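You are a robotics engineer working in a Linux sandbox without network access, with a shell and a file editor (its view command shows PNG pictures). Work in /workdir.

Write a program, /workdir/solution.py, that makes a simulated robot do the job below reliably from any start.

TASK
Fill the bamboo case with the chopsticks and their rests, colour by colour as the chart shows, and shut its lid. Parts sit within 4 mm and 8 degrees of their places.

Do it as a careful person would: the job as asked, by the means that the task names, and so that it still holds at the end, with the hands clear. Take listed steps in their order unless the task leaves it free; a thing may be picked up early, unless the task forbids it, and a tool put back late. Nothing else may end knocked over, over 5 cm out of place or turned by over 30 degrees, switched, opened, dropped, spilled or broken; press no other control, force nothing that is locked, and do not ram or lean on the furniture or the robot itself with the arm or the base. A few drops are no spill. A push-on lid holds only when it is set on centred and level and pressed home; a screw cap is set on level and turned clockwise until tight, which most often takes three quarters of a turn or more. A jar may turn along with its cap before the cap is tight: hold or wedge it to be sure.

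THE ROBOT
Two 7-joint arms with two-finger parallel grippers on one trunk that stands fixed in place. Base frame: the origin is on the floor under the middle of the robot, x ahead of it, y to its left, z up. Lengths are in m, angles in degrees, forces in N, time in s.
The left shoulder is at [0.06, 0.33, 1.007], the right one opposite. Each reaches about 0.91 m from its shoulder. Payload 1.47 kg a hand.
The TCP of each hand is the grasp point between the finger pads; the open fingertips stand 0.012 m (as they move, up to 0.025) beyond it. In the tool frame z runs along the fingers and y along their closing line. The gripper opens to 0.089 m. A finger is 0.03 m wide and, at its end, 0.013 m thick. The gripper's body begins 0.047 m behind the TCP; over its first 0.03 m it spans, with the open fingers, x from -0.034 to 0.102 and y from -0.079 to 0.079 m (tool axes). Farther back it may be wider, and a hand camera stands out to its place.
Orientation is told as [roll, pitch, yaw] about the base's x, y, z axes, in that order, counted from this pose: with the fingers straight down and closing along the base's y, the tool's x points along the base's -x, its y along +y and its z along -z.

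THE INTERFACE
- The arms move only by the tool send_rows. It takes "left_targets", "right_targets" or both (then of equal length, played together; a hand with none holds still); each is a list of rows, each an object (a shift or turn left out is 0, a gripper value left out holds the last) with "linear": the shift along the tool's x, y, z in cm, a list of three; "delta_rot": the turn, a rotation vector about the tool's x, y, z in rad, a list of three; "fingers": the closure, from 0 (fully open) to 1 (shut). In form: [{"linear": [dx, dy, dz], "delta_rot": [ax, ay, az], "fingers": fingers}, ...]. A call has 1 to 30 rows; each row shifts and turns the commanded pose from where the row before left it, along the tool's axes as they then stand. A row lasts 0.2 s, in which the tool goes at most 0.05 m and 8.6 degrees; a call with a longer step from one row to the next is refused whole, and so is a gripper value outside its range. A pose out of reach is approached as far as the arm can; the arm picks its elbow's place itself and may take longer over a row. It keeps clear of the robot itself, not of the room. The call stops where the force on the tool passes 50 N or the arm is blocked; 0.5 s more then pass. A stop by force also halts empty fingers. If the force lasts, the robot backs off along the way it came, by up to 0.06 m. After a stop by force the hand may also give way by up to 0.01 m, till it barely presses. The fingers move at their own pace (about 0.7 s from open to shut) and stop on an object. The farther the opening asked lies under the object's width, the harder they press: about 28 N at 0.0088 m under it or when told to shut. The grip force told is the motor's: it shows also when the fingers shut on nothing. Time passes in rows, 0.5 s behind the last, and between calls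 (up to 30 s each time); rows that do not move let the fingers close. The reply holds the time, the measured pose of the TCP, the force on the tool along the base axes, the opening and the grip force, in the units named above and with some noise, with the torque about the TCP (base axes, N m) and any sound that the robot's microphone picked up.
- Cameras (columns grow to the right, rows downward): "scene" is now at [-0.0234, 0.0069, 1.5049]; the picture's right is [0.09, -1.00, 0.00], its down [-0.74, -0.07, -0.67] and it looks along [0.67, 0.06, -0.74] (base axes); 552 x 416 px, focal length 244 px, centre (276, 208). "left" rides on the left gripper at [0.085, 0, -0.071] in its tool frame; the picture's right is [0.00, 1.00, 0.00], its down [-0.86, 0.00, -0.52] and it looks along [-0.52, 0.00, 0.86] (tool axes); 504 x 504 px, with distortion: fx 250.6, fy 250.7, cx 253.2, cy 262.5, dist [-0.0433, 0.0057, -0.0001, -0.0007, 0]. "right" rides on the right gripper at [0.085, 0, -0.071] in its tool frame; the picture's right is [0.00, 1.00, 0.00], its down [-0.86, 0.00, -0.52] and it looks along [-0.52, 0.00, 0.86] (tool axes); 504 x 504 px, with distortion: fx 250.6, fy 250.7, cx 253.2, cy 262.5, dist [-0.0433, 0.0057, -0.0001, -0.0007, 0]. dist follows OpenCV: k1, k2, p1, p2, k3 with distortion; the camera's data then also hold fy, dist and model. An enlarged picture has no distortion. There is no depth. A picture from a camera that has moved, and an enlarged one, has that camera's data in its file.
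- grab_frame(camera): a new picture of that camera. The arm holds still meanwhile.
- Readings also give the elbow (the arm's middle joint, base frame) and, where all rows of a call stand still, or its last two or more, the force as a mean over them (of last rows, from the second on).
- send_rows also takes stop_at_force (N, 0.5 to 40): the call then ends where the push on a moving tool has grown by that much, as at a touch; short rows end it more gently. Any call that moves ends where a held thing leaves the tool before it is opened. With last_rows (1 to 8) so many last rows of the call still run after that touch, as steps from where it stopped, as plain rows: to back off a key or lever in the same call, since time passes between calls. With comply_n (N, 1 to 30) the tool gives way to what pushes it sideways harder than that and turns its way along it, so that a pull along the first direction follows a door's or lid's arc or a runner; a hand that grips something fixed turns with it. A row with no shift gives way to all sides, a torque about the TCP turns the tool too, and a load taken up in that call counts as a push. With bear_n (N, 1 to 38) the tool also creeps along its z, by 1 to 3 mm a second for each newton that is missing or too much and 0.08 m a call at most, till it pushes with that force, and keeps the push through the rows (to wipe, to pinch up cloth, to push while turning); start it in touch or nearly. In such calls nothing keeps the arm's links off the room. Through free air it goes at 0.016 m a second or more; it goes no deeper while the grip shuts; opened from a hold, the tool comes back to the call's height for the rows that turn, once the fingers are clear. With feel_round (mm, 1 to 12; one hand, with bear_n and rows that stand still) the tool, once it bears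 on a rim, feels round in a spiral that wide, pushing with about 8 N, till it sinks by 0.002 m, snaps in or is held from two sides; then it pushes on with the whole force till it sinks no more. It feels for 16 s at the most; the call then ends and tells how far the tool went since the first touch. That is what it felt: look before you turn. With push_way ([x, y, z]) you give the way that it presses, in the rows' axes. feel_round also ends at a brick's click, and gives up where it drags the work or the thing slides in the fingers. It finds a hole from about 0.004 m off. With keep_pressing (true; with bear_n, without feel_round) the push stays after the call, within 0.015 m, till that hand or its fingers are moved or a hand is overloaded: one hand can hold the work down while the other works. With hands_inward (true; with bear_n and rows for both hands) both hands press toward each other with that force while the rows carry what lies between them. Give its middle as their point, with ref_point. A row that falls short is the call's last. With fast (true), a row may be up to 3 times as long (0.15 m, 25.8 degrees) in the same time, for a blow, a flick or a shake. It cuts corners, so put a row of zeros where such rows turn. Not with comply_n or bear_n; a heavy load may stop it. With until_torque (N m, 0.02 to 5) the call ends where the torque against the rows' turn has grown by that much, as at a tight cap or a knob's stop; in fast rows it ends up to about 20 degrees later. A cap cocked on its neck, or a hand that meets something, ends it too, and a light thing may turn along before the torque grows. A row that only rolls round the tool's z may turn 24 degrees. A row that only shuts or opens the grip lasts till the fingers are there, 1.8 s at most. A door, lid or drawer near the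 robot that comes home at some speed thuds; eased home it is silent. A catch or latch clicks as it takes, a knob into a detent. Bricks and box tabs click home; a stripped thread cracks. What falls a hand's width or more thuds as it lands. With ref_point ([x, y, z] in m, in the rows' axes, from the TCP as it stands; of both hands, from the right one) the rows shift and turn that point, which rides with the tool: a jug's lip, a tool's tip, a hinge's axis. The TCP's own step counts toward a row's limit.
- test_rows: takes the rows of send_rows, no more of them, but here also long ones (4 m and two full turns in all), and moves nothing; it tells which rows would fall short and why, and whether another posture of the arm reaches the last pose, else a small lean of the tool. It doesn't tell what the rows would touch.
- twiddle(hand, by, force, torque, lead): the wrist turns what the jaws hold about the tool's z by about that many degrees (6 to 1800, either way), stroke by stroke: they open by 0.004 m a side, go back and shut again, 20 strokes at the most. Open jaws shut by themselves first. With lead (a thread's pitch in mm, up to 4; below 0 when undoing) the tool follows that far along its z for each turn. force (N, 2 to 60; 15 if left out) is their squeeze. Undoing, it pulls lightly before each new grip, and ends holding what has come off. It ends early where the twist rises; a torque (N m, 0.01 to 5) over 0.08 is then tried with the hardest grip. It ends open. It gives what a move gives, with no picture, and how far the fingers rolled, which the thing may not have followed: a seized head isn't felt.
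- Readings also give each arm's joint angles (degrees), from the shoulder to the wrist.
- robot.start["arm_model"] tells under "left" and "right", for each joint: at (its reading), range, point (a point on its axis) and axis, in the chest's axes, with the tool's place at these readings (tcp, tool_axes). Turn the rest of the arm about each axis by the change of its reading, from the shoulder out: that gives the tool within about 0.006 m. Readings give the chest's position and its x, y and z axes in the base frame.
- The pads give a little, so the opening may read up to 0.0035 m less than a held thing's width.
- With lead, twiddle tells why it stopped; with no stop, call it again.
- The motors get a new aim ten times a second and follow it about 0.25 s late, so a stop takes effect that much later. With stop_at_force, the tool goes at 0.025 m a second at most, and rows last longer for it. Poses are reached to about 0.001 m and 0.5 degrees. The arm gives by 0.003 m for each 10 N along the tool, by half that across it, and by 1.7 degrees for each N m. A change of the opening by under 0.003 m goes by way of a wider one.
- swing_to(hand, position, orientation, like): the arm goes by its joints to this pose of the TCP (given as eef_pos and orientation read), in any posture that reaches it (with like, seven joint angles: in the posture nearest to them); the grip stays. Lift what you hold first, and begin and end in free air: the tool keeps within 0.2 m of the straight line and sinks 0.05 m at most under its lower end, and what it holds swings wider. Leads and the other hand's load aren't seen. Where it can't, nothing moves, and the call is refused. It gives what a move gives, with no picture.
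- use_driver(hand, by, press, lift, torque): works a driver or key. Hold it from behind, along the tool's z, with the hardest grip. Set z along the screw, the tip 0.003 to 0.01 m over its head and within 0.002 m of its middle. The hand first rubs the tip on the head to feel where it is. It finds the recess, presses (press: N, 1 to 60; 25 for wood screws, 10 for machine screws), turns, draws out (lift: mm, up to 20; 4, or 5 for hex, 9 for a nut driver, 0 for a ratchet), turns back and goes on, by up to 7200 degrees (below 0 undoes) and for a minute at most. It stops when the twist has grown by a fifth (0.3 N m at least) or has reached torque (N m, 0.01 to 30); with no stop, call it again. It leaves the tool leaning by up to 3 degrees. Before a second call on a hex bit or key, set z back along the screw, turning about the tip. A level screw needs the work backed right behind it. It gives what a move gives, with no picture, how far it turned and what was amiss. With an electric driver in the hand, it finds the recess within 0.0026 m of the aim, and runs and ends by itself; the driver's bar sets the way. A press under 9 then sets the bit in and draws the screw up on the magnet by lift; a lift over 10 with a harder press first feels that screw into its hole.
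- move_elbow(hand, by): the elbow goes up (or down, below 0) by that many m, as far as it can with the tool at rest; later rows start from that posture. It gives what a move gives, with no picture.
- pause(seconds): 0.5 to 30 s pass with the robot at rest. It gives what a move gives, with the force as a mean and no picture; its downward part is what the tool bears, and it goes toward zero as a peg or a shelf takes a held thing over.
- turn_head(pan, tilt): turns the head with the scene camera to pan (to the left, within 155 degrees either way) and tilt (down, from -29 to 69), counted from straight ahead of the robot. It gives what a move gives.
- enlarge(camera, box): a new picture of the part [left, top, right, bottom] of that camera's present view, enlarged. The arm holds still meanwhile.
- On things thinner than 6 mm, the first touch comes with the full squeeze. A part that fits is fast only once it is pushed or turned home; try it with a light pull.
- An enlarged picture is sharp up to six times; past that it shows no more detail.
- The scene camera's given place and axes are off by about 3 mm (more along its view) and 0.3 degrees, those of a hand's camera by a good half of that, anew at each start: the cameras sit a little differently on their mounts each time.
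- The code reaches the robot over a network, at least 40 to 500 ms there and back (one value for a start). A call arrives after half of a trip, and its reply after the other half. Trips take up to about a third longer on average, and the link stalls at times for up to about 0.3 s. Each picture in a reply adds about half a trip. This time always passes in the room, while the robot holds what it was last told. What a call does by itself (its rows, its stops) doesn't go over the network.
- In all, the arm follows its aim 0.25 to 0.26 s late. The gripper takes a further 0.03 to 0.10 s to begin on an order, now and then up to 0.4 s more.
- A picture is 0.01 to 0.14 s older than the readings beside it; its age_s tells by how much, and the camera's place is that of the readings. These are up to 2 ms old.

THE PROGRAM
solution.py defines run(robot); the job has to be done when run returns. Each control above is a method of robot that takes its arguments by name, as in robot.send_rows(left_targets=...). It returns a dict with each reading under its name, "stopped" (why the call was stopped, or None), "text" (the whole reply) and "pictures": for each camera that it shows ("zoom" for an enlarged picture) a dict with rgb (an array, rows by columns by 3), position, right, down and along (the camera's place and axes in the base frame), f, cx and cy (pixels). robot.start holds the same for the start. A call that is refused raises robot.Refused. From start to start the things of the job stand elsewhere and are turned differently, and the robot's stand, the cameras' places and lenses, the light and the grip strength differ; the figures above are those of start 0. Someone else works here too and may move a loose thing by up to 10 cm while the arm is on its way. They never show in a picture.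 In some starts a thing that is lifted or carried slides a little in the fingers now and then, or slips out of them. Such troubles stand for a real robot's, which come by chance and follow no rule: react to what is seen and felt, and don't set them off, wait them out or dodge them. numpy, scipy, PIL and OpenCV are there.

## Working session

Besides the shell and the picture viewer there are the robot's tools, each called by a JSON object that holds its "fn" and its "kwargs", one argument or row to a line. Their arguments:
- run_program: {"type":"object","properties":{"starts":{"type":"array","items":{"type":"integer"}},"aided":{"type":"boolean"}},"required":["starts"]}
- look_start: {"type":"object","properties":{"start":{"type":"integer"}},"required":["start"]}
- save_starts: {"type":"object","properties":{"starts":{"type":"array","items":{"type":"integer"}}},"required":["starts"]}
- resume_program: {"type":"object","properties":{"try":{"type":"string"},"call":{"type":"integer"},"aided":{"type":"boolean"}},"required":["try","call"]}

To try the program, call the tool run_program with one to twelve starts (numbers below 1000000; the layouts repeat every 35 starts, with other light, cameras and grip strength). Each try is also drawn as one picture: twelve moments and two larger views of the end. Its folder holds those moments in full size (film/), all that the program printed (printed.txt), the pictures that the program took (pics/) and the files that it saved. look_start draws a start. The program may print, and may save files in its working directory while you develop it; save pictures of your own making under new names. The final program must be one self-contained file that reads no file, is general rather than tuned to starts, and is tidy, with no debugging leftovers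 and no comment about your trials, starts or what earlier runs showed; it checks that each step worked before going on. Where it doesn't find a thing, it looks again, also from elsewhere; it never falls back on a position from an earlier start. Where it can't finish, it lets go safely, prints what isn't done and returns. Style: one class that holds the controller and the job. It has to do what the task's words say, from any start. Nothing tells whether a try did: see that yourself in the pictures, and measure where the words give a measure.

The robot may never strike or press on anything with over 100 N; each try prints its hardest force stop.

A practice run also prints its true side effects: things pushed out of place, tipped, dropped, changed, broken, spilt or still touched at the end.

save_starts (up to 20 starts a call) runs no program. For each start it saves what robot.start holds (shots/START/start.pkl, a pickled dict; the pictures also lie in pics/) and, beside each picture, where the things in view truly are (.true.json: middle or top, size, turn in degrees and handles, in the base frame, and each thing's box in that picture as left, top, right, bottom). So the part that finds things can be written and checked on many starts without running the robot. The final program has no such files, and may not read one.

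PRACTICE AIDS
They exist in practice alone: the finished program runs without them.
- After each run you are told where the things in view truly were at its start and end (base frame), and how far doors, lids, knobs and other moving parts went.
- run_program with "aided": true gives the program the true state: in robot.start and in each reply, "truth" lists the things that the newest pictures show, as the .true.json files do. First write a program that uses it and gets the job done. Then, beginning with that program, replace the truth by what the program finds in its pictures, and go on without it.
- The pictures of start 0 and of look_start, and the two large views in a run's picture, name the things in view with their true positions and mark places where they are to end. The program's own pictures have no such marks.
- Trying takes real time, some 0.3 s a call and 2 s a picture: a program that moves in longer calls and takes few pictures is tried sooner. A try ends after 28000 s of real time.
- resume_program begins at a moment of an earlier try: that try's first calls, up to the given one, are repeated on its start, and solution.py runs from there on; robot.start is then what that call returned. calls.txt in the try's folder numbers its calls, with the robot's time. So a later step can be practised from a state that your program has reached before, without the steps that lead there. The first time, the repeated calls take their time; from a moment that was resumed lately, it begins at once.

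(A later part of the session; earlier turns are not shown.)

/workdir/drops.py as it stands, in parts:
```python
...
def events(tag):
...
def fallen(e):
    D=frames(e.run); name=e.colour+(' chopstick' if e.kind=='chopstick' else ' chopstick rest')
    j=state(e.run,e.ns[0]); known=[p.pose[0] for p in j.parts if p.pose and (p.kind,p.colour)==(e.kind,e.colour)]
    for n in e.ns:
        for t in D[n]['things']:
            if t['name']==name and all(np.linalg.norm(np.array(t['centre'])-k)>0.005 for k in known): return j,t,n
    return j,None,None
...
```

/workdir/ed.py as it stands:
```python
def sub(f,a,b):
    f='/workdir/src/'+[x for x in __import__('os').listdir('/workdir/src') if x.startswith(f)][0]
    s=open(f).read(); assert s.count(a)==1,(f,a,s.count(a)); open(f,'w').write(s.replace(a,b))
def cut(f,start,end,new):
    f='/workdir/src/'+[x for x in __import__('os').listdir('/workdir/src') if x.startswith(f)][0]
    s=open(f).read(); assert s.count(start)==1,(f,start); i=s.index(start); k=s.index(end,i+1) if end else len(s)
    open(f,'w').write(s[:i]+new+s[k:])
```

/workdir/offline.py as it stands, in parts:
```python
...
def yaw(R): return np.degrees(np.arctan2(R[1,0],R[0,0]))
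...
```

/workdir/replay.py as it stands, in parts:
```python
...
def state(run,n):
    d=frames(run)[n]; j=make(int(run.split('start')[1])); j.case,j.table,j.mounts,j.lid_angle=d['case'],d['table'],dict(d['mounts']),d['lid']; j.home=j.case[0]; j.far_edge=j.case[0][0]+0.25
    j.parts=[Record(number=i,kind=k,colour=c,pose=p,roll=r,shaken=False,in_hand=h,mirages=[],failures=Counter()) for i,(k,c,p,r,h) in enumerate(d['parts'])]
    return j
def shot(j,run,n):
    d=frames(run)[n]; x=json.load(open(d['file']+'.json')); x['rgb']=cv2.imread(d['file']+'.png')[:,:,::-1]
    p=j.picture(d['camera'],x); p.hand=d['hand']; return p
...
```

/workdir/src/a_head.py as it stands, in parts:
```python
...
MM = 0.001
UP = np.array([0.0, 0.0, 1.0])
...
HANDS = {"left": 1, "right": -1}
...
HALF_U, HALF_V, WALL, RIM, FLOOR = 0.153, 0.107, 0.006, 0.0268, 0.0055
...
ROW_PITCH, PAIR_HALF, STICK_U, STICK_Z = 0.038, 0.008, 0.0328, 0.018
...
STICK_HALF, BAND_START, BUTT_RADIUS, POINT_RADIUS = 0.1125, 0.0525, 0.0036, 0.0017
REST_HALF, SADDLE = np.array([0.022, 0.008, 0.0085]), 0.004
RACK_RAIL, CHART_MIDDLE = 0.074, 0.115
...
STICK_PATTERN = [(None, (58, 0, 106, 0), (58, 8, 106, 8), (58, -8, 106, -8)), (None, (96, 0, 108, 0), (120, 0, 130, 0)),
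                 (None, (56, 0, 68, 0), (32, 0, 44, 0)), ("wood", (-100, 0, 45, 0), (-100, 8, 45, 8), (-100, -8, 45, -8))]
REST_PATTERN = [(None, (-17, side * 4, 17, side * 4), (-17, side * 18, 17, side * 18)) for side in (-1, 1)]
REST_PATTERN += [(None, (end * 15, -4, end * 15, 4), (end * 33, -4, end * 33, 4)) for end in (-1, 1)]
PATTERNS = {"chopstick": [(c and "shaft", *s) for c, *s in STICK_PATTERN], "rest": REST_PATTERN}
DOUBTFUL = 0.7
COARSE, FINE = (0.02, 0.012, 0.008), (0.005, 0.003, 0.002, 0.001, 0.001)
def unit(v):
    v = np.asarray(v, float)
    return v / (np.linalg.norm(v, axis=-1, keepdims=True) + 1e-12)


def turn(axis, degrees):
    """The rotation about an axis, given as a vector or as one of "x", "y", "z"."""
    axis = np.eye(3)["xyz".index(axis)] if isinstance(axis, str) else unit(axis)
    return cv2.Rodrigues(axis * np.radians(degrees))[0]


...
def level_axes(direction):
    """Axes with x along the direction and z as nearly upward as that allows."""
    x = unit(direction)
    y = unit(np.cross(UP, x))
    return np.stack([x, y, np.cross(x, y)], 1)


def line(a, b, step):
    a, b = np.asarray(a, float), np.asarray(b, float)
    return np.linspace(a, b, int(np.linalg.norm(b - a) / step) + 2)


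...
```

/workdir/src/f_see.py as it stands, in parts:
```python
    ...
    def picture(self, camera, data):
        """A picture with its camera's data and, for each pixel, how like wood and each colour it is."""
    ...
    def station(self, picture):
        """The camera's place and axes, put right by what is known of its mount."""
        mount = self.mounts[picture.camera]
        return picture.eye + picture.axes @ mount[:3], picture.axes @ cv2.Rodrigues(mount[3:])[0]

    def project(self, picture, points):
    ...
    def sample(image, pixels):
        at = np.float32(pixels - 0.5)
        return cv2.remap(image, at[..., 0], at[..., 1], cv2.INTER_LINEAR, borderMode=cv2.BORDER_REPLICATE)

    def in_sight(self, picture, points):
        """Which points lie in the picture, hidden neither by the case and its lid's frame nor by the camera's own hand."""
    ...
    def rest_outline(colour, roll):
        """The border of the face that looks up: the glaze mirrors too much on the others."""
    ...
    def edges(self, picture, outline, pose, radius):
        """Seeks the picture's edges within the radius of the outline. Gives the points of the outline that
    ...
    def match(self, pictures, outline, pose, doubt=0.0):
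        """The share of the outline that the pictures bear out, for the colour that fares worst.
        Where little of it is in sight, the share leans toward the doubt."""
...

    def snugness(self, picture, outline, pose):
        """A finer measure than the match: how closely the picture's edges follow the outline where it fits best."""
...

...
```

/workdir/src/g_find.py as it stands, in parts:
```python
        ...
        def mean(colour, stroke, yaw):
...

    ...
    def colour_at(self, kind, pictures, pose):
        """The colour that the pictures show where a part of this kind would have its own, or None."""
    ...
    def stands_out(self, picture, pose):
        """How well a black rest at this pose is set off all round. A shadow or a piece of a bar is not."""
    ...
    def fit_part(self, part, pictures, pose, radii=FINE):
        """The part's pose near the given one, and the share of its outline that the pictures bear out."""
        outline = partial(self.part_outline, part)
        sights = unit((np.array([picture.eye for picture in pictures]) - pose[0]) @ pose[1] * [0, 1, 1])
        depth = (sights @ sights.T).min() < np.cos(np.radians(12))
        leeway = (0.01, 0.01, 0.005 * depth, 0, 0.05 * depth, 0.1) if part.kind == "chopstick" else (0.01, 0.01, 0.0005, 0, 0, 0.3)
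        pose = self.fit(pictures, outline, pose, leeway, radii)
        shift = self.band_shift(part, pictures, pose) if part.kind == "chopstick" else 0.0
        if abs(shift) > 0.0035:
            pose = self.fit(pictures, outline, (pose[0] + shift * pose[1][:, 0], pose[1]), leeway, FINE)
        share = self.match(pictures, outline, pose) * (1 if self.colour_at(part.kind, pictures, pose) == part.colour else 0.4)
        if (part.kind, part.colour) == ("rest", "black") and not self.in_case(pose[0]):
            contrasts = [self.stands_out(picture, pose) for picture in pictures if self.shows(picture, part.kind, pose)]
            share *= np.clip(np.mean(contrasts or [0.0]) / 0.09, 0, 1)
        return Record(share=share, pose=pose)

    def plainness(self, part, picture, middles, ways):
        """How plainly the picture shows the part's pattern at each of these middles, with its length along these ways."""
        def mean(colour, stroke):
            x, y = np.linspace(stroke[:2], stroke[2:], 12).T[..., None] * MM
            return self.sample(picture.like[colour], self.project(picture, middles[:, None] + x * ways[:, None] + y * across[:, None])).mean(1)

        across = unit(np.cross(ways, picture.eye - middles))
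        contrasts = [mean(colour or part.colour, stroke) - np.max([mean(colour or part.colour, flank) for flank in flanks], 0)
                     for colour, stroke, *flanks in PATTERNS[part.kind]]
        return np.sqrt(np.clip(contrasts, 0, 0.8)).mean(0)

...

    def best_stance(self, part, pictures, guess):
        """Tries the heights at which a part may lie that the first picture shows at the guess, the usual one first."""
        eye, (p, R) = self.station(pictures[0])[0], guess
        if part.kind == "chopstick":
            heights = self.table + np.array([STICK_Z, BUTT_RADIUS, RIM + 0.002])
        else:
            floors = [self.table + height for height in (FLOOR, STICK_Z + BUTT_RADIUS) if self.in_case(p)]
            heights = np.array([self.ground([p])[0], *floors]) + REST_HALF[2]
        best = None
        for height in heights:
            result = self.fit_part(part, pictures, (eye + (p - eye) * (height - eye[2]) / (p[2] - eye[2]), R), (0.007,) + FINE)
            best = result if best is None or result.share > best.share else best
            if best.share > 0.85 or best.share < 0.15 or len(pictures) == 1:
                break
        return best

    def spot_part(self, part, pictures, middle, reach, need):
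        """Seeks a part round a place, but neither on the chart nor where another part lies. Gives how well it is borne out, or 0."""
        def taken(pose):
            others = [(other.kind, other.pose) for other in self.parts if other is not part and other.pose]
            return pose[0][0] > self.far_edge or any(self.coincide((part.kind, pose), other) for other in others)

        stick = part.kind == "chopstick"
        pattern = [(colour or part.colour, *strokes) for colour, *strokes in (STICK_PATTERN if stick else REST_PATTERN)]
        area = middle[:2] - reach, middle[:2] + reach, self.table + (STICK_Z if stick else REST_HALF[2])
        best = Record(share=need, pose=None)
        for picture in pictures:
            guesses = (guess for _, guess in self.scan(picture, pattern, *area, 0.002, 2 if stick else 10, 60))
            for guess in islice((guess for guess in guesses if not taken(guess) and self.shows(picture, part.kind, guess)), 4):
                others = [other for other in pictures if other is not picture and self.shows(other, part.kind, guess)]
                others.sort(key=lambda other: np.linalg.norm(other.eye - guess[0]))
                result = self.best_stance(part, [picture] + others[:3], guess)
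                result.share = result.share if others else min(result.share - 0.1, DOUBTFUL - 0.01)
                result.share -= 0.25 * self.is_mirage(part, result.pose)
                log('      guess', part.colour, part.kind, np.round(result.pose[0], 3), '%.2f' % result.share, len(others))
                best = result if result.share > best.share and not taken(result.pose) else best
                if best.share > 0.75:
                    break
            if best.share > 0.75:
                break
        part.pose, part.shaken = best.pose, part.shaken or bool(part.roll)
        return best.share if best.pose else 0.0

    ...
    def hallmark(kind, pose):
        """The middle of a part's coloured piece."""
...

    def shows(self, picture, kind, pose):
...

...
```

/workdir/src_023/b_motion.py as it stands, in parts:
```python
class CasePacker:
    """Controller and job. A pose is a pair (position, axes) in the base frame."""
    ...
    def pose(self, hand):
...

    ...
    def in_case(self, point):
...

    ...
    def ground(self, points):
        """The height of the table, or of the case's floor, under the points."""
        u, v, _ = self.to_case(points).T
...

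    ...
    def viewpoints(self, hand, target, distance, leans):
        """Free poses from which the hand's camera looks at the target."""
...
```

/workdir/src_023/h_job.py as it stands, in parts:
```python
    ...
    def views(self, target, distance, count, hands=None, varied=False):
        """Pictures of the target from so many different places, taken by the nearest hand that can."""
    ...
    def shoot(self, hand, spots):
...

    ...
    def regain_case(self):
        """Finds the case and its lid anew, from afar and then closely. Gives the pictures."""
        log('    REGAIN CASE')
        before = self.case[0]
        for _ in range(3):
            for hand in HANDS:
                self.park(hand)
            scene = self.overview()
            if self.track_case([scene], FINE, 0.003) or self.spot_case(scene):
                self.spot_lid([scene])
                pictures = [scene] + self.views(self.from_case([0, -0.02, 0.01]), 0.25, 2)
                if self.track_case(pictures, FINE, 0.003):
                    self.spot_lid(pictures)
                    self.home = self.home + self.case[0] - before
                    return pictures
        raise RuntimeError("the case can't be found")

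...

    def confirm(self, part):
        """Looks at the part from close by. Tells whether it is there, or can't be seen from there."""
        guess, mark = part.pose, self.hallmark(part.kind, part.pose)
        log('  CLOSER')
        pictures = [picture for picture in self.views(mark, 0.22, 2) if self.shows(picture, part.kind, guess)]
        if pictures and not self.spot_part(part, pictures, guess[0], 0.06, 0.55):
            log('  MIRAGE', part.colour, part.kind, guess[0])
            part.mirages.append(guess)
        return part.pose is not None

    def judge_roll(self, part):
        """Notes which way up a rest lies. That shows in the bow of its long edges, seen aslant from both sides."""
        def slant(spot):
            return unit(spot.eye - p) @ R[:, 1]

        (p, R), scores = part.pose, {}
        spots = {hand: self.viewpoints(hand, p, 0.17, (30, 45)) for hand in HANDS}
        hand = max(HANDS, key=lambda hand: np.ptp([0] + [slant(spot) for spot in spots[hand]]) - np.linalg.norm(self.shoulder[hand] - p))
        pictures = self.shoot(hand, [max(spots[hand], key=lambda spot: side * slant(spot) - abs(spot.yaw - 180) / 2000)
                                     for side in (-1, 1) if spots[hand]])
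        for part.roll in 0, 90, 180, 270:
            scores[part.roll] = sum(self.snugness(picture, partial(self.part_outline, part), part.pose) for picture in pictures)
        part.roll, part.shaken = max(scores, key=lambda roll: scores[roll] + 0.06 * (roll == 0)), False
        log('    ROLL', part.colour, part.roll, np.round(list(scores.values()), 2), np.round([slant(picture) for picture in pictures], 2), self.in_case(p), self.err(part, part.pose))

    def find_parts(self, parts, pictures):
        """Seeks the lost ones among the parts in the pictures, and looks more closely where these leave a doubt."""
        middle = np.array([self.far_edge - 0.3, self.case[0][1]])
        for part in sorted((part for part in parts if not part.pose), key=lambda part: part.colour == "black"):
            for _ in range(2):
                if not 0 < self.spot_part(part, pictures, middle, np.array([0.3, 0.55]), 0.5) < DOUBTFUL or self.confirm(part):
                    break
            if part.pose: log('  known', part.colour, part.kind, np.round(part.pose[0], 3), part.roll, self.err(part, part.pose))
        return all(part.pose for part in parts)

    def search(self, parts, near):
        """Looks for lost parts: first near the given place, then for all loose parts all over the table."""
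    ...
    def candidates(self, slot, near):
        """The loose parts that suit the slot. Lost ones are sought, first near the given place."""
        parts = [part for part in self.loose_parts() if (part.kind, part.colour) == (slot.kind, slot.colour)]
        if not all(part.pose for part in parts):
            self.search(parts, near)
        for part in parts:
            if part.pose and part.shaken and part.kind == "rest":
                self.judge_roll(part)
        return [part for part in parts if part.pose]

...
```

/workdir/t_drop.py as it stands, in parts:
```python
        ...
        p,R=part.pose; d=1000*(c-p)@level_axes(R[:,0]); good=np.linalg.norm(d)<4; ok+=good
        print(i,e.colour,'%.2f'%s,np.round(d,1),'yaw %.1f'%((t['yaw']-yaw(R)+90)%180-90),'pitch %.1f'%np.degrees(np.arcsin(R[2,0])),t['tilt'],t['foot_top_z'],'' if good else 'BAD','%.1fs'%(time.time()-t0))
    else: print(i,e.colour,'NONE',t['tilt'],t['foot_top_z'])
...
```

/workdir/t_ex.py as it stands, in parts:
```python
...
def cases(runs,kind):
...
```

```bash
cd /workdir; python - <<'EOF'
from ed import *
cut('g','''    def plainness(''','''    def best_stance(''','''    def cover(self, colour, picture, level, middles, axes):
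        """How much of the colour a rest at each of these poses covers in the picture, less what else it covers."""
        sights = np.einsum("nij,ni->nj", axes, unit(picture.eye - middles))
        total = 0.0
        for k in range(3):
            grid = np.array(list(product(*(np.linspace(-1, 1, n) if i != k else [1.0] for i, n in enumerate((9, 4, 4))))))
            points = middles[:, None] + np.sign(sights[:, k, None, None]) * (grid * (REST_HALF - 0.001)) @ axes.transpose(0, 2, 1)
            likeness = (self.sample(picture.like[colour], self.project(picture, points)) / level).clip(0, 1).mean(1)
            total += abs(sights[:, k]) * REST_HALF[1] / REST_HALF[k] * (likeness - TAU * abs(sights[:, k]) ** PW)
        return total

    def settle(self, part, pictures, middle):
        """The pose, at any height and turn, at which a rest best covers its colour round the middle."""
        random, count = np.random.default_rng(0), 800
        around = middle + random.uniform(-0.015, 0.015, (1, count, 3))
        levels = [max(LV * np.percentile(self.sample(picture.like[part.colour], self.project(picture, around)), 85), 0.1) for picture in pictures]
        middles, axes = middle + random.normal(0, 0.005, (count, 3)), Rotation.random(count, 0).as_matrix()
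        for scale in 0.8 ** np.arange(12):
            middles = np.resize(middles, (count, 3)) + random.normal(0, 0.005 * scale, (count, 3))
            axes = np.resize(axes, (count, 3, 3)) @ Rotation.from_rotvec(random.normal(0, 0.3 * scale, (count, 3))).as_matrix()
            scores = np.mean([self.cover(part.colour, *view, middles, axes) for view in zip(pictures, levels)], 0)
            best = np.argsort(-scores)[:count // 10]
            middles, axes = middles[best], axes[best]
        return Record(share=scores.max(), pose=(middles[0], axes[0]))

''')
sub('a','''PATTERNS = {"chopstick": [(c and "shaft", *s) for c, *s in STICK_PATTERN], "rest": REST_PATTERN}
''','TAU,PW,LV=0.4,0.5,0.6\n')
sub('g','''for other in self.parts if other is not part and other.pose]
            return pose[0][0]''','''for other in self.parts
                      if other is not part and other.pose and (other.colour == part.colour or not part.shaken)]
            return pose[0][0]''')
EOF
python t_drop.py chopstick 12 22 23 26
cat > t_settle.py <<'EOF'
from drops import *
G=CasePacker.settle.__globals__
E=list(events('023')); cases=[]
for i,e in enumerate(E):
    if e.kind!='rest': continue
    j,t,n=fallen(e); j=state(e.run,e.ns[0]); c=np.array(t['centre'])
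    part=[p for p in j.parts if (p.kind,p.colour)==(e.kind,e.colour) and not p.pose][0]; part.shaken=True
    P=[shot(j,e.run,n) for n in e.ns[:6]]
    P=sorted([p for p in P if j.in_sight(p,c[None]+0.008*UP)[0]],key=lambda p:np.linalg.norm(p.eye-c))[:3]
    cases.append((i,e,j,part,t,c,P))
def test(show):
    o=[];errs=[]
    for i,e,j,part,t,c,P in cases:
        t0=time.time(); r=j.settle(part,P,c+[0.004,-0.003,-0.006]); dt=time.time()-t0
        p,R=r.pose; d=1000*(c-p)@level_axes(R[:,0]); errs.append(np.linalg.norm(d))
        if not show: continue
        hz=abs(R[2])@REST_HALF
        print(i,e.colour,'%.2f %s yaw %.1f pitch %.1f upface %.0f'%(r.share,np.round(d,1),(t['yaw']-yaw(R)+90)%180-90,np.degrees(np.arcsin(R[2,0])),np.degrees(np.arccos(abs(R[2]).max()))),t['tilt'],'h %.0f true %.0f'%(2000*hz,1000*np.ptp(t['foot_top_z'])),'%.1fs'%dt)
        if t['tilt']==0: continue
        for q in P:
            u=j.project(q,p[None])[0]; sc=0.013*np.linalg.norm(q.eye-p)*1000
            im=cv2.warpAffine(q.rgb.astype(np.uint8)[:,:,::-1],np.column_stack([sc*np.eye(2),110-sc*(u-0.5)]),(220,220),flags=cv2.INTER_CUBIC)
            C=np.array(list(product((-1,1),repeat=3))); U=(j.project(q,p+(C*REST_HALF)@R.T)-u)*sc+110
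            for a in range(8):
                for b in range(a):
                    if (C[a]!=C[b]).sum()==1: cv2.line(im,tuple(U[a].astype(int)),tuple(U[b].astype(int)),(255,255,0),1,cv2.LINE_AA)
            cv2.putText(im,str(i),(4,16),0,0.55,(0,255,255),2); o.append(im)
    if show:
        while len(o)%6: o.append(o[0]*0)
        cv2.imwrite('m.png',np.vstack([np.hstack(o[i:i+6]) for i in range(0,len(o),6)]))
    return np.array(errs)
if len(sys.argv)>1:
    for G['TAU'],G['PW'],G['LV'] in eval(sys.argv[1]):
        e=test(0); print(G['TAU'],G['PW'],G['LV'],'mean %.1f'%e.mean(),np.round(e))
else: test(1)
EOF
python t_settle.py
```

```text
      guess yellow chopstick [0.7  0.4  0.76] 0.92 1
12 yellow 0.92 [ 0.4 -1.1  2. ] yaw 0.3 pitch 2.0 1 [0.757, 0.77]  3.0s
      guess black chopstick [0.43 0.14 0.77] 0.85 1
22 black 0.85 [ 1.2 -0.2 -3.5] yaw 0.2 pitch -0.0 0 [0.761, 0.768]  3.2s
      guess yellow chopstick [0.64 0.05 0.77] 1.00 1
23 yellow 1.00 [0.5 1.5 0.3] yaw 0.1 pitch -4.5 47 [0.758, 0.786]  3.9s
      guess red chopstick [0.76 0.   0.76] 0.00 1
      guess red chopstick [0.76 0.01 0.76] 0.00 1
      guess red chopstick [0.65 0.05 0.77] 0.11 1
      guess red chopstick [0.63 0.26 0.76] 0.22 1
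      guess red chopstick [0.76 0.   0.76] 0.06 1
      guess red chopstick [0.76 0.01 0.76] 0.00 1
      guess red chopstick [0.73 0.33 0.76] 0.19 1
      guess red chopstick [0.59 0.26 0.77] 0.27 1
26 red NONE 96 [0.761, 0.769]
3 4
0 red 0.58 [-0.5 -0.7  1.5] yaw 0.6 pitch -2.2 upface 2 0 h 19 true 17 0.8s
1 red 0.60 [0.8 0.9 2.9] yaw 1.0 pitch -0.9 upface 4 0 h 19 true 17 0.8s
3 green 0.55 [-0.5 -0.7  2.2] yaw 1.0 pitch -3.3 upface 6 0 h 21 true 17 0.8s
6 green 0.73 [-0.2 -1.2  0.2] yaw 0.4 pitch -1.5 upface 5 0 h 19 true 17 0.6s
7 green 0.55 [ 0.4 -0.   2.5] yaw 2.3 pitch -1.5 upface 2 0 h 19 true 17 0.5s
14 green 0.25 [ 2.  -0.3 -5.1] yaw 67.2 pitch 77.4 upface 13 90 h 47 true 44 0.6s
15 blue 0.71 [ 1.1  0.6 -0.3] yaw -1.1 pitch -0.2 upface 10 0 h 20 true 17 0.7s
20 green 0.61 [-1.2  0.1  3.4] yaw -0.2 pitch 1.0 upface 5 0 h 19 true 17 0.7s
21 blue 0.53 [-0.1 -2.2  4.2] yaw 1.3 pitch -0.0 upface 7 65 h 19 true 22 0.7s
24 black 0.80 [-0.2  2.9  3.4] yaw 1.8 pitch -0.8 upface 14 90 h 21 true 16 0.5s
25 black 0.71 [12.8 -2.3 10. ] yaw -58.3 pitch 18.4 upface 29 38 h 34 true 35 0.6s
29 black 0.62 [ 4.1 -0.8 -0.7] yaw -9.1 pitch 29.3 upface 29 9 h 37 true 24 0.6s
30 black 0.49 [-5.1 -4.1  4.8] yaw -0.8 pitch -32.1 upface 38 110 h 42 true 38 0.6s
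34 yellow 0.67 [-0.3  1.  -0.1] yaw -2.5 pitch 38.1 upface 39 148 h 43 true 39 0.6s
35 red 0.62 [ 0.  -1.   1.6] yaw 0.7 pitch -23.3 upface 25 28 h 35 true 37 0.6s
36 yellow 0.53 [1.4 0.2 0.5] yaw 5.9 pitch 41.0 upface 43 142 h 44 true 40 0.6s
37 yellow 0.46 [-0.1  1.   2.8] yaw 5.8 pitch -14.4 upface 20 0 h 31 true 17 0.6s
38 green 0.64 [-1.9 -0.4 -0.5] yaw -0.0 pitch -24.2 upface 33 90 h 38 true 32 0.6s
39 red 0.62 [-0.2 -1.2  1.2] yaw -2.3 pitch 1.4 upface 24 0 h 23 true 17 0.6s
42 green 0.41 [1.9 0.5 1.8] yaw -1.1 pitch 24.2 upface 27 69 h 37 true 37 0.6s
```

View /workdir/m.png

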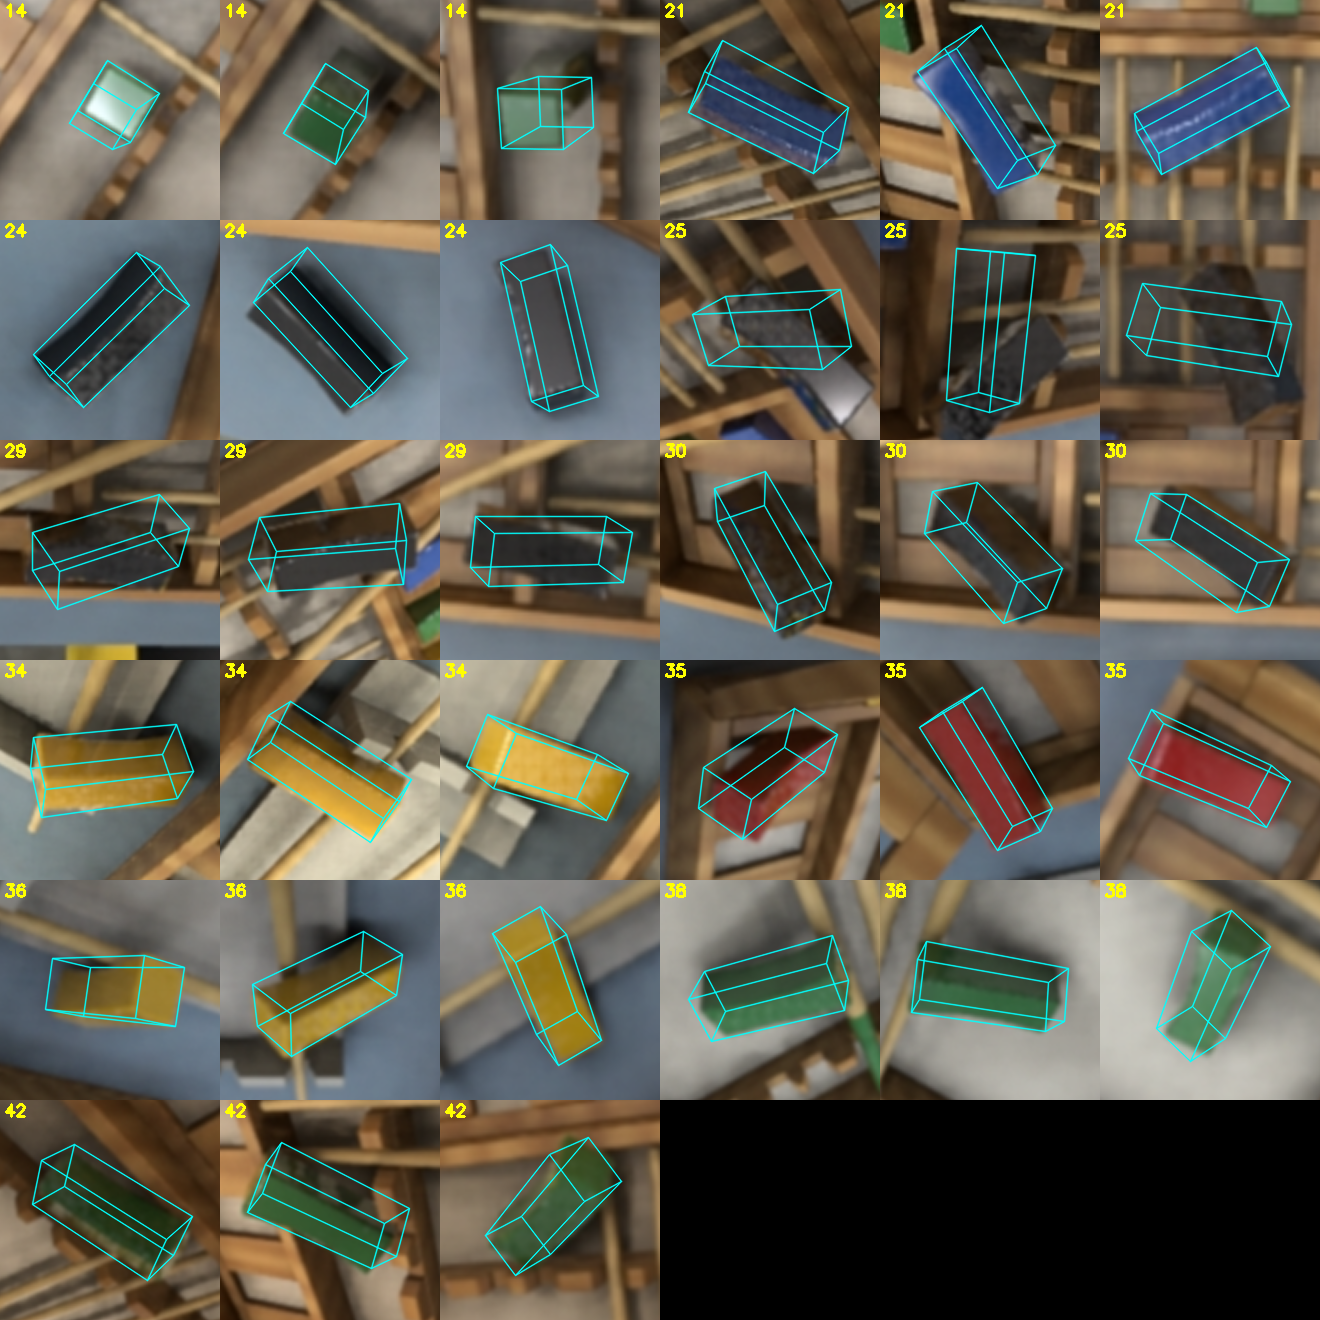

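```bash
cd /workdir; python t_settle.py "[(0.4,0.5,0.6),(0.4,0.5,0.9),(0.4,1,0.9),(0.6,1,0.9),(0.6,1,1.1),(0.3,1,1.1),(0.5,2,0.9),(0.5,0,0.9),(0.7,2,1.1)]"
python - <<'EOF'
import sys; sys.argv=['x','[]']
exec(open('/workdir/t_settle.py').read())
o=[]
for i,e,j,part,t,c,P in cases:
    if e.colour!='black': continue
    for q in P:
        u=j.project(q,c[None])[0]; sc=0.010*np.linalg.norm(q.eye-c)*1000
        for im in (q.rgb[:,:,::-1]*1.3,np.dstack([q.like['black']*300]*3)):
            o.append(cv2.warpAffine(im.clip(0,255).astype(np.uint8),np.column_stack([sc*np.eye(2),110-sc*(u-0.5)]),(220,220),flags=cv2.INTER_CUBIC))
cv2.imwrite('m.png',np.vstack([np.hstack(o[i:i+6]) for i in range(0,len(o),6)]))
EOF
```

```text
0.4 0.5 0.6 mean 3.7 [ 2.  3.  2.  1.  2.  5.  1.  4.  5.  4. 16.  4.  8.  1.  2.  2.  3.  2.  2.  3.]
0.4 0.5 0.9 mean 3.9 [ 2.  2.  3.  3.  4.  4.  2.  4.  6.  5. 12.  5. 10.  1.  3.  2.  4.  1.  1.  3.]
0.4 1 0.9 mean 4.2 [ 2.  3.  2.  4.  4. 13.  2.  4.  5.  4. 10.  5. 10.  1.  1.  3.  4.  2.  1.  4.]
0.6 1 0.9 mean 3.6 [ 1.  2.  3.  4.  4.  6.  2.  4.  3.  4. 14.  4.  5.  1.  1.  2.  4.  2.  2.  4.]
0.6 1 1.1 mean 4.2 [ 3.  2.  4.  3.  5.  4.  2.  4.  3.  4. 13.  7.  4.  1.  1.  2. 15.  2.  4.  2.]
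0.3 1 1.1 mean 4.0 [ 1.  2.  3.  3.  4. 12.  2.  4.  4.  6. 10.  4.  9.  1.  1.  2.  4.  2.  1.  3.]
0.5 2 0.9 mean 4.1 [ 2.  2.  4.  4.  4. 12.  2.  4.  4.  5. 10.  4.  9.  1.  2.  2.  4.  2.  4.  4.]
0.5 0 0.9 mean 3.5 [ 2.  2.  2.  3.  3.  6.  3.  2.  4.  3. 12.  5. 11.  1.  2.  3.  3.  1.  1.  2.]
0.7 2 1.1 mean 4.4 [ 3.  2.  3.  4.  5. 12.  3.  5.  5.  7. 11.  6.  5.  2.  1.  2.  3.  2.  2.  2.]
```

View /workdir/m.png

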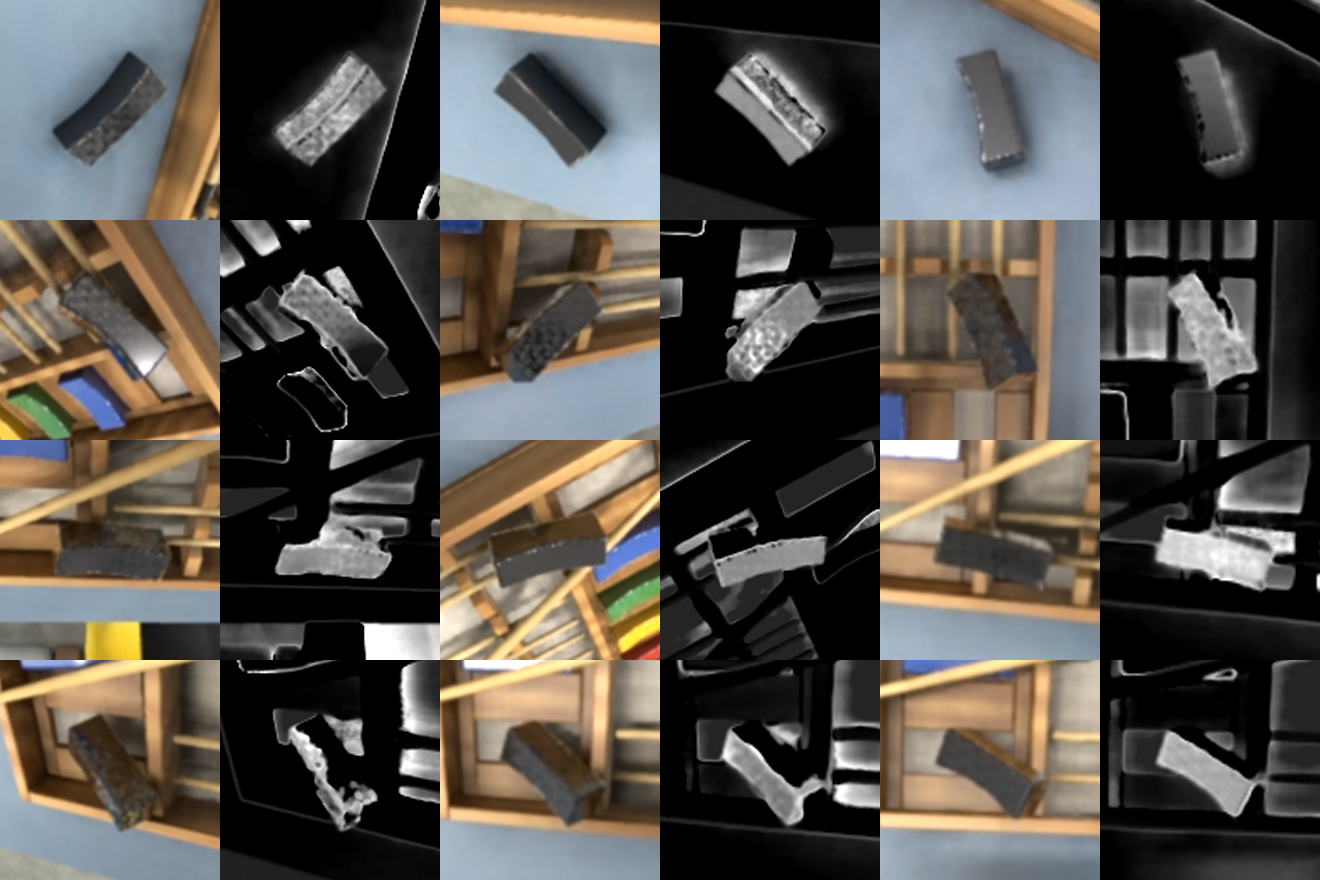

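```bash
cd /workdir; python - <<'EOF'
from ed import *
cut('g','''    def cover(''','''    def best_stance(''','''    def cover(self, picture, colour, middles, axes):
        """How much of the colour a rest at each of these poses covers in the picture, less what else it covers."""
        sights = np.einsum("nij,ni->nj", axes, unit(picture.eye - middles))
        total = 0.0
        for k in range(3):
            face = np.array(list(product(*(np.linspace(-1, 1, n) if i != k else [1.0] for i, n in enumerate((9, 4, 4))))))
            points = middles[:, None] + np.sign(sights[:, k, None, None]) * (face * (REST_HALF - MM)) @ axes.transpose(0, 2, 1)
            likeness = (self.sample(picture.like[colour], self.project(picture, points)) / LV).clip(0, 1).mean(1)
            total += abs(sights[:, k]) * REST_HALF[1] / REST_HALF[k] * (likeness - TAU)
        return total

    def settle(self, part, pictures, middle):
        """The pose, at any height and turn, at which a rest best covers its colour round the middle."""
        random, count = np.random.default_rng(0), 800
        middles, axes = middle + random.normal(0, 0.006, (count, 3)), Rotation.random(count, 0).as_matrix()
        for scale in 0.8 ** np.arange(12):
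            middles = np.resize(middles, (count, 3)) + random.normal(0, 0.005 * scale, (count, 3))
            axes = np.resize(axes, (count, 3, 3)) @ Rotation.from_rotvec(random.normal(0, 0.3 * scale, (count, 3))).as_matrix()
            scores = np.mean([self.cover(picture, part.colour, middles, axes) for picture in pictures], 0)
            best = np.argsort(-scores)[:count // 10]
            middles, axes = middles[best], axes[best]
        R = max((axes[0] @ turn("x", roll) for roll in ROLLS), key=lambda R: R[2, 2])
        return Record(share=scores.max(), pose=(middles[0], R))

''')
sub('a','TAU,PW,LV=0.4,0.5,0.6\n','TAU,PW,LV=0.5,0.5,0.35\nROLLS = (0, 90, 180, 270)\n')
EOF
python t_settle.py "[(t,0,l) for t in (0.35,0.5) for l in (0.2,0.3,0.4,0.5)]"; python t_settle.py
```

```text
0.35 0 0.2 mean 3.7 [ 1.  4.  2.  1.  1.  7.  1.  1.  4.  3. 18. 15. 10.  2.  1.  1.  2.  0.  1.  2.]
0.35 0 0.3 mean 3.6 [ 2.  3.  2.  1.  1.  8.  1.  3.  4.  4. 18.  4. 10.  1.  1.  1.  3.  2.  1.  2.]
0.35 0 0.4 mean 3.8 [ 2.  2.  2.  3.  1.  8.  1.  3.  6.  4. 17.  5. 11.  1.  2.  1.  3.  1.  2.  3.]
0.35 0 0.5 mean 3.7 [ 2.  2.  3.  2.  1.  9.  3.  4.  4.  4. 12.  5. 10.  1.  2.  1.  4.  1.  2.  2.]
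0.5 0 0.2 mean 3.7 [ 1.  2.  2.  2.  1.  8.  1.  1.  3.  4. 16. 19.  8.  1.  1.  1.  2.  1.  0.  1.]
0.5 0 0.3 mean 3.3 [ 1.  2.  2.  1.  1.  9.  1.  3.  3.  4. 18.  5.  7.  1.  1.  1.  2.  2.  1.  1.]
0.5 0 0.4 mean 3.5 [ 2.  2.  3.  1.  1.  9.  1.  4.  5.  4. 14.  5. 10.  1.  1.  1.  3.  2.  1.  2.]
0.5 0 0.5 mean 3.5 [ 2.  2.  2.  2.  1.  8.  2.  2.  3.  3. 13.  5. 10.  2.  2.  2.  4.  2.  1.  2.]
0 red 0.39 [0.3 0.5 1.6] yaw -0.0 pitch 2.8 upface 3 0 h 19 true 17 0.7s
1 red 0.44 [-1.  -1.5  0.4] yaw -0.5 pitch -0.1 upface 30 0 h 23 true 17 0.7s
3 green 0.34 [-1.1 -0.3  2.1] yaw 1.4 pitch -0.5 upface 1 0 h 18 true 17 0.7s
6 green 0.52 [-0.2  1.4 -0. ] yaw 1.0 pitch 2.0 upface 4 0 h 19 true 17 0.5s
7 green 0.32 [-0.5 -0.7 -0.2] yaw -0.7 pitch -0.1 upface 8 0 h 19 true 17 0.6s
14 green -0.02 [-3.1 -0.  -8.1] yaw 67.5 pitch 73.6 upface 16 90 h 47 true 44 0.5s
15 blue 0.44 [-1.1 -0.2 -0.3] yaw -0.1 pitch 0.6 upface 12 0 h 20 true 17 0.5s
20 green 0.40 [ 1.  -1.7  2.7] yaw -0.4 pitch -0.9 upface 12 0 h 21 true 17 0.5s
21 blue 0.29 [-0.1 -1.2  2. ] yaw -0.6 pitch 1.0 upface 41 65 h 24 true 22 0.5s
24 black 0.53 [0.1 2.6 2.8] yaw 0.2 pitch 1.2 upface 12 90 h 21 true 16 0.5s
25 black 0.47 [-11.8   6.4   9.2] yaw -72.2 pitch -14.3 upface 44 38 h 33 true 35 0.5s
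29 black 0.38 [-4.5  0.5 -0.5] yaw -9.7 pitch -28.0 upface 28 9 h 36 true 24 0.5s
30 black 0.24 [-6.1 -4.4  7.4] yaw -1.6 pitch -22.3 upface 37 110 h 38 true 38 0.5s
34 yellow 0.39 [-0.1 -1.5 -0.4] yaw -1.6 pitch -36.0 upface 39 148 h 43 true 39 0.5s
35 red 0.43 [0.8 0.4 0.2] yaw -2.2 pitch 30.2 upface 32 28 h 39 true 37 0.6s
36 yellow 0.33 [-1.5  0.1 -0. ] yaw 0.2 pitch -41.3 upface 41 142 h 43 true 40 0.8s
37 yellow 0.21 [ 1.1 -2.2  2.6] yaw 13.9 pitch 10.5 upface 22 0 h 29 true 17 0.7s
38 green 0.38 [-1.6 -0.7 -0.2] yaw -0.6 pitch -25.0 upface 34 90 h 39 true 32 0.8s
39 red 0.47 [0.1 1.3 0.4] yaw -1.0 pitch -0.8 upface 25 0 h 23 true 17 0.7s
42 green 0.16 [-1.8  0.7 -0.5] yaw 2.7 pitch -23.8 upface 39 69 h 39 true 37 0.7s
```

```bash
cd /workdir; diff -r src src_023 | head -150
```

```text
diff -r src/a_head.py src_023/a_head.py
67,68d66
< TAU,PW,LV=0.5,0.5,0.35
< ROLLS = (0, 90, 180, 270)
diff -r src/f_see.py src_023/f_see.py
9,10c9
<         like = {"wood": wood, "shaft": 2 * g - b - 0.5 * r,
<                 "black": 0.6 * grey * ((np.median(g[::4, ::4]) - g).clip(0) + (r - b + 0.1).clip(0, 0.2)),
---
>         like = {"wood": wood, "black": 0.6 * grey * ((np.median(g[::4, ::4]) - g).clip(0) + (r - b + 0.1).clip(0, 0.2)),
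186c185
<             ridge = np.max([drop(picture.like[key], 1.5, half) - drop(picture.like[key], 1.5, -half) for key in ("wood", "shaft")], 0).clip(0) / 2
---
>             ridge = (drop(picture.like["wood"], 1.5, half) - drop(picture.like["wood"], 1.5, -half)).clip(0) / 2
diff -r src/g_find.py src_023/g_find.py
6,7c6
<         pad = int(np.abs([strokes for _, *some in pattern for strokes in some]).max() * 1.25 * MM / cell) + 1
<         xs, ys = (np.arange(a - pad * cell, b + pad * cell, cell) for a, b in zip(low, high))
---
>         xs, ys = (np.arange(a, b, cell) for a, b in zip(low, high))
9,10c8,10
<         views = {colour: cv2.GaussianBlur(self.sample(picture.like[colour], pixels), (0, 0), 0.7) for colour, *_ in pattern}
<         xs, ys, pixels = xs[pad:-pad], ys[pad:-pad], pixels[pad:-pad, pad:-pad]
---
>         pad = int(0.25 / cell)
>         views = {colour: np.pad(cv2.GaussianBlur(self.sample(picture.like[colour], pixels), (0, 0), 0.7), pad, mode="edge")
>                  for colour, *_ in pattern}
128,151d127
<     def cover(self, picture, colour, middles, axes):
<         """How much of the colour a rest at each of these poses covers in the picture, less what else it covers."""
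<         sights = np.einsum("nij,ni->nj", axes, unit(picture.eye - middles))
<         total = 0.0
<         for k in range(3):
<             face = np.array(list(product(*(np.linspace(-1, 1, n) if i != k else [1.0] for i, n in enumerate((9, 4, 4))))))
<             points = middles[:, None] + np.sign(sights[:, k, None, None]) * (face * (REST_HALF - MM)) @ axes.transpose(0, 2, 1)
<             likeness = (self.sample(picture.like[colour], self.project(picture, points)) / LV).clip(0, 1).mean(1)
<             total += abs(sights[:, k]) * REST_HALF[1] / REST_HALF[k] * (likeness - TAU)
<         return total
< 
<     def settle(self, part, pictures, middle):
<         """The pose, at any height and turn, at which a rest best covers its colour round the middle."""
<         random, count = np.random.default_rng(0), 800
<         middles, axes = middle + random.normal(0, 0.006, (count, 3)), Rotation.random(count, 0).as_matrix()
<         for scale in 0.8 ** np.arange(12):
<             middles = np.resize(middles, (count, 3)) + random.normal(0, 0.005 * scale, (count, 3))
<             axes = np.resize(axes, (count, 3, 3)) @ Rotation.from_rotvec(random.normal(0, 0.3 * scale, (count, 3))).as_matrix()
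<             scores = np.mean([self.cover(picture, part.colour, middles, axes) for picture in pictures], 0)
<             best = np.argsort(-scores)[:count // 10]
<             middles, axes = middles[best], axes[best]
<         R = max((axes[0] @ turn("x", roll) for roll in ROLLS), key=lambda R: R[2, 2])
<         return Record(share=scores.max(), pose=(middles[0], R))
< 
171,172c147
<             others = [(other.kind, other.pose) for other in self.parts
<                       if other is not part and other.pose and (other.colour == part.colour or not part.shaken)]
---
>             others = [(other.kind, other.pose) for other in self.parts if other is not part and other.pose]
```

```bash
cd /workdir; python - <<'EOF'
from ed import *
sub('a','TAU,PW,LV=0.5,0.5,0.35\nROLLS = (0, 90, 180, 270)\n','')
sub('a','''REST_HALF, SADDLE = np.array([0.022, 0.008, 0.0085]), 0.004''','''REST_HALF, SADDLE, REST_ROLLS = np.array([0.022, 0.008, 0.0085]), 0.004, (0, 90, 180, 270)''')
sub('a','''def line(a, b, step):''','''def is_tilted(pose):
    return pose[1][2, 2] < 0.9999


def line(a, b, step):''')
sub('g','/ LV).clip(0, 1).mean(1)','/ 0.3).clip(0, 1).mean(1)')
sub('g','(likeness - TAU)','(likeness - 0.4)')
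sub('g','''        R = max((axes[0] @ turn("x", roll) for roll in ROLLS), key=lambda R: R[2, 2])
        return Record(share=scores.max(), pose=(middles[0], R))
''','''        pose = middles[0], max((axes[0] @ turn("x", roll) for roll in REST_ROLLS), key=lambda R: R[2, 2])
        return Record(share=(0.55 + scores.max() / 3) * self.credit(part, pictures, pose), pose=pose)
''')
cut('g','''        share = self.match(pictures, outline, pose) * (1 if''','''    def cover(''','''        return Record(share=self.match(pictures, outline, pose) * self.credit(part, pictures, pose), pose=pose)

    def credit(self, part, pictures, pose):
        """How far the colours at this pose speak for the part, from 0 to 1."""
        credit = 1.0 if self.colour_at(part.kind, pictures, pose) == part.colour else 0.4
        if (part.kind, part.colour) == ("rest", "black") and not self.in_case(pose[0]):
            contrasts = [self.stands_out(picture, pose) for picture in pictures if self.shows(picture, part.kind, pose)]
            credit *= np.clip(np.mean(contrasts or [0.0]) / 0.09, 0, 1)
        return credit

''')
cut('g','''    def best_stance(''','''    def spot_part(''','''    def best_stance(self, part, pictures, guess):
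        """Tries the ways in which a part may lie that the first picture shows at the guess, the usual one first."""
        def lifted(height, slope=0):
            return eye + (p - eye) * (height - eye[2]) / (p[2] - eye[2]), R @ turn("y", slope)

        eye, p, R = self.station(pictures[0])[0], guess[0], level_axes(guess[1][:, 0])
        if part.kind == "chopstick":
            stances = [lifted(self.table + height) for height in (STICK_Z, BUTT_RADIUS, RIM + 0.002)]
            stances += [lifted(self.table + RIM, slope) for slope in (-12, 12) if part.shaken]
        else:
            floors = [self.table + height for height in (FLOOR, STICK_Z + BUTT_RADIUS) if self.in_case(p)]
            stances = [lifted(height + REST_HALF[2]) for height in (self.ground([p])[0], *floors)]
        best = None
        for stance in stances:
            result = self.fit_part(part, pictures, stance, (0.007,) + FINE)
            best = result if best is None or result.share > best.share else best
            if best.share > (0.92 if part.shaken else 0.85) or best.share < 0.15 and not part.shaken or len(pictures) == 1:
                return best
        if part.kind == "rest" and part.shaken:
            askew = self.settle(part, pictures, lifted(self.table + RIM - 0.005)[0])
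            middle = askew.pose[0]
            if askew.share > 0.5 and middle[2] > self.ground([middle])[0] + REST_HALF[2] + 0.005:
                return askew
        return best

''')
cut('h','''    def judge_roll(''','''    def find_parts(''','''    def study(self, part):
        """Looks aslant from both sides at a part that may have fallen, and notes how it lies.
        Which way up a level rest lies shows in the bow of its long edges."""
        def slant(spot):
            return unit(spot.eye - p) @ R[:, 1]

        def fit_of(roll):
            return sum(self.snugness(picture, lambda eye: self.rest_outline(part.colour, roll), part.pose) for picture in pictures)

        p, R = part.pose
        spots = {hand: self.viewpoints(hand, (p + self.hallmark(part.kind, part.pose)) / 2, 0.17, (30, 45)) for hand in HANDS}
        hand = max(HANDS, key=lambda hand: np.ptp([0] + [slant(spot) for spot in spots[hand]]) - np.linalg.norm(self.shoulder[hand] - p))
        if not spots[hand]:
            return
        sides = [max(spots[hand], key=lambda spot: side * slant(spot) - abs(spot.yaw - 180) / 2000) for side in (-1, 1)]
        above = self.shoot(hand, [min(spots[hand], key=lambda spot: spot.lean + abs(spot.yaw - 180) / 20)])
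        pictures = self.shoot(hand, sides)
        if self.confirm(part, above + pictures) and part.kind == "rest":
            part.roll = 0 if is_tilted(part.pose) else max(REST_ROLLS, key=lambda roll: fit_of(roll) + 0.06 * (roll == 0))
        part.shaken = not part.pose or part.kind == "rest" and is_tilted(part.pose)
        if part.pose: log('    ROLL', part.colour, part.roll, 'tilt %.0f' % np.degrees(np.arccos(part.pose[1][2, 2])), np.round([fit_of(roll) for roll in REST_ROLLS], 2), np.round([slant(picture) for picture in pictures], 2), self.in_case(p), self.err(part, part.pose))

''')
cut('h','''    def confirm(''','''    def study(''','''    def confirm(self, part, pictures=None):
        """Looks for the part in pictures from close by. Tells whether it is there, or can't be seen from there."""
        guess = part.pose
        log('  CLOSER')
        pictures = pictures or self.views(self.hallmark(part.kind, guess), 0.22, 2)
        pictures = [picture for picture in pictures if self.shows(picture, part.kind, guess)]
        if pictures and not self.spot_part(part, pictures, guess[0], 0.04, 0.55):
            log('  MIRAGE', part.colour, part.kind, guess[0])
            part.mirages.append(guess)
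        return part.pose is not None

''')
sub('h','''        if not all(part.pose for part in parts):
            self.search(parts, near)
        for part in parts:
            if part.pose and part.shaken and part.kind == "rest":
                self.judge_roll(part)
''','''        for _ in range(3):
            if not all(part.pose for part in parts):
                self.search(parts, near)
            found = [part for part in parts if part.pose]
            for part in found:
                if part.shaken:
                    self.study(part)
            if all(part.pose for part in found):
                break
''')
EOF
grep -n "shaken" src/*.py
```

```text
src/b_motion.py:22:        self.parts = [Record(number=number, kind=kind, colour=colour, pose=None, roll=0, shaken=False, in_hand=None, mirages=[], failures=Counter())
src/d_act.py:60:            plan.origin, self.held[hand], part.shaken = self.aim[hand], part, True
src/d_act.py:150:            part.shaken = bool(part.roll) or not self.holds(hand)
src/g_find.py:164:            stances += [lifted(self.table + RIM, slope) for slope in (-12, 12) if part.shaken]
src/g_find.py:172:            if best.share > (0.92 if part.shaken else 0.85) or best.share < 0.15 and not part.shaken or len(pictures) == 1:
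src/g_find.py:174:        if part.kind == "rest" and part.shaken:
src/g_find.py:185:                      if other is not part and other.pose and (other.colour == part.colour or not part.shaken)]
src/g_find.py:206:        part.pose, part.shaken = best.pose, part.shaken or bool(part.roll)
src/h_job.py:116:        part.shaken = not part.pose or part.kind == "rest" and is_tilted(part.pose)
src/h_job.py:203:                if part.shaken:
src/h_job.py:244:            part.shaken |= not self.examine(hand, part, [hover, self.aside(hand, part, hover, self.opening(hand))])
src/h_job.py:266:                slot.part.pose, slot.part.shaken, slot.part = None, True, None
```

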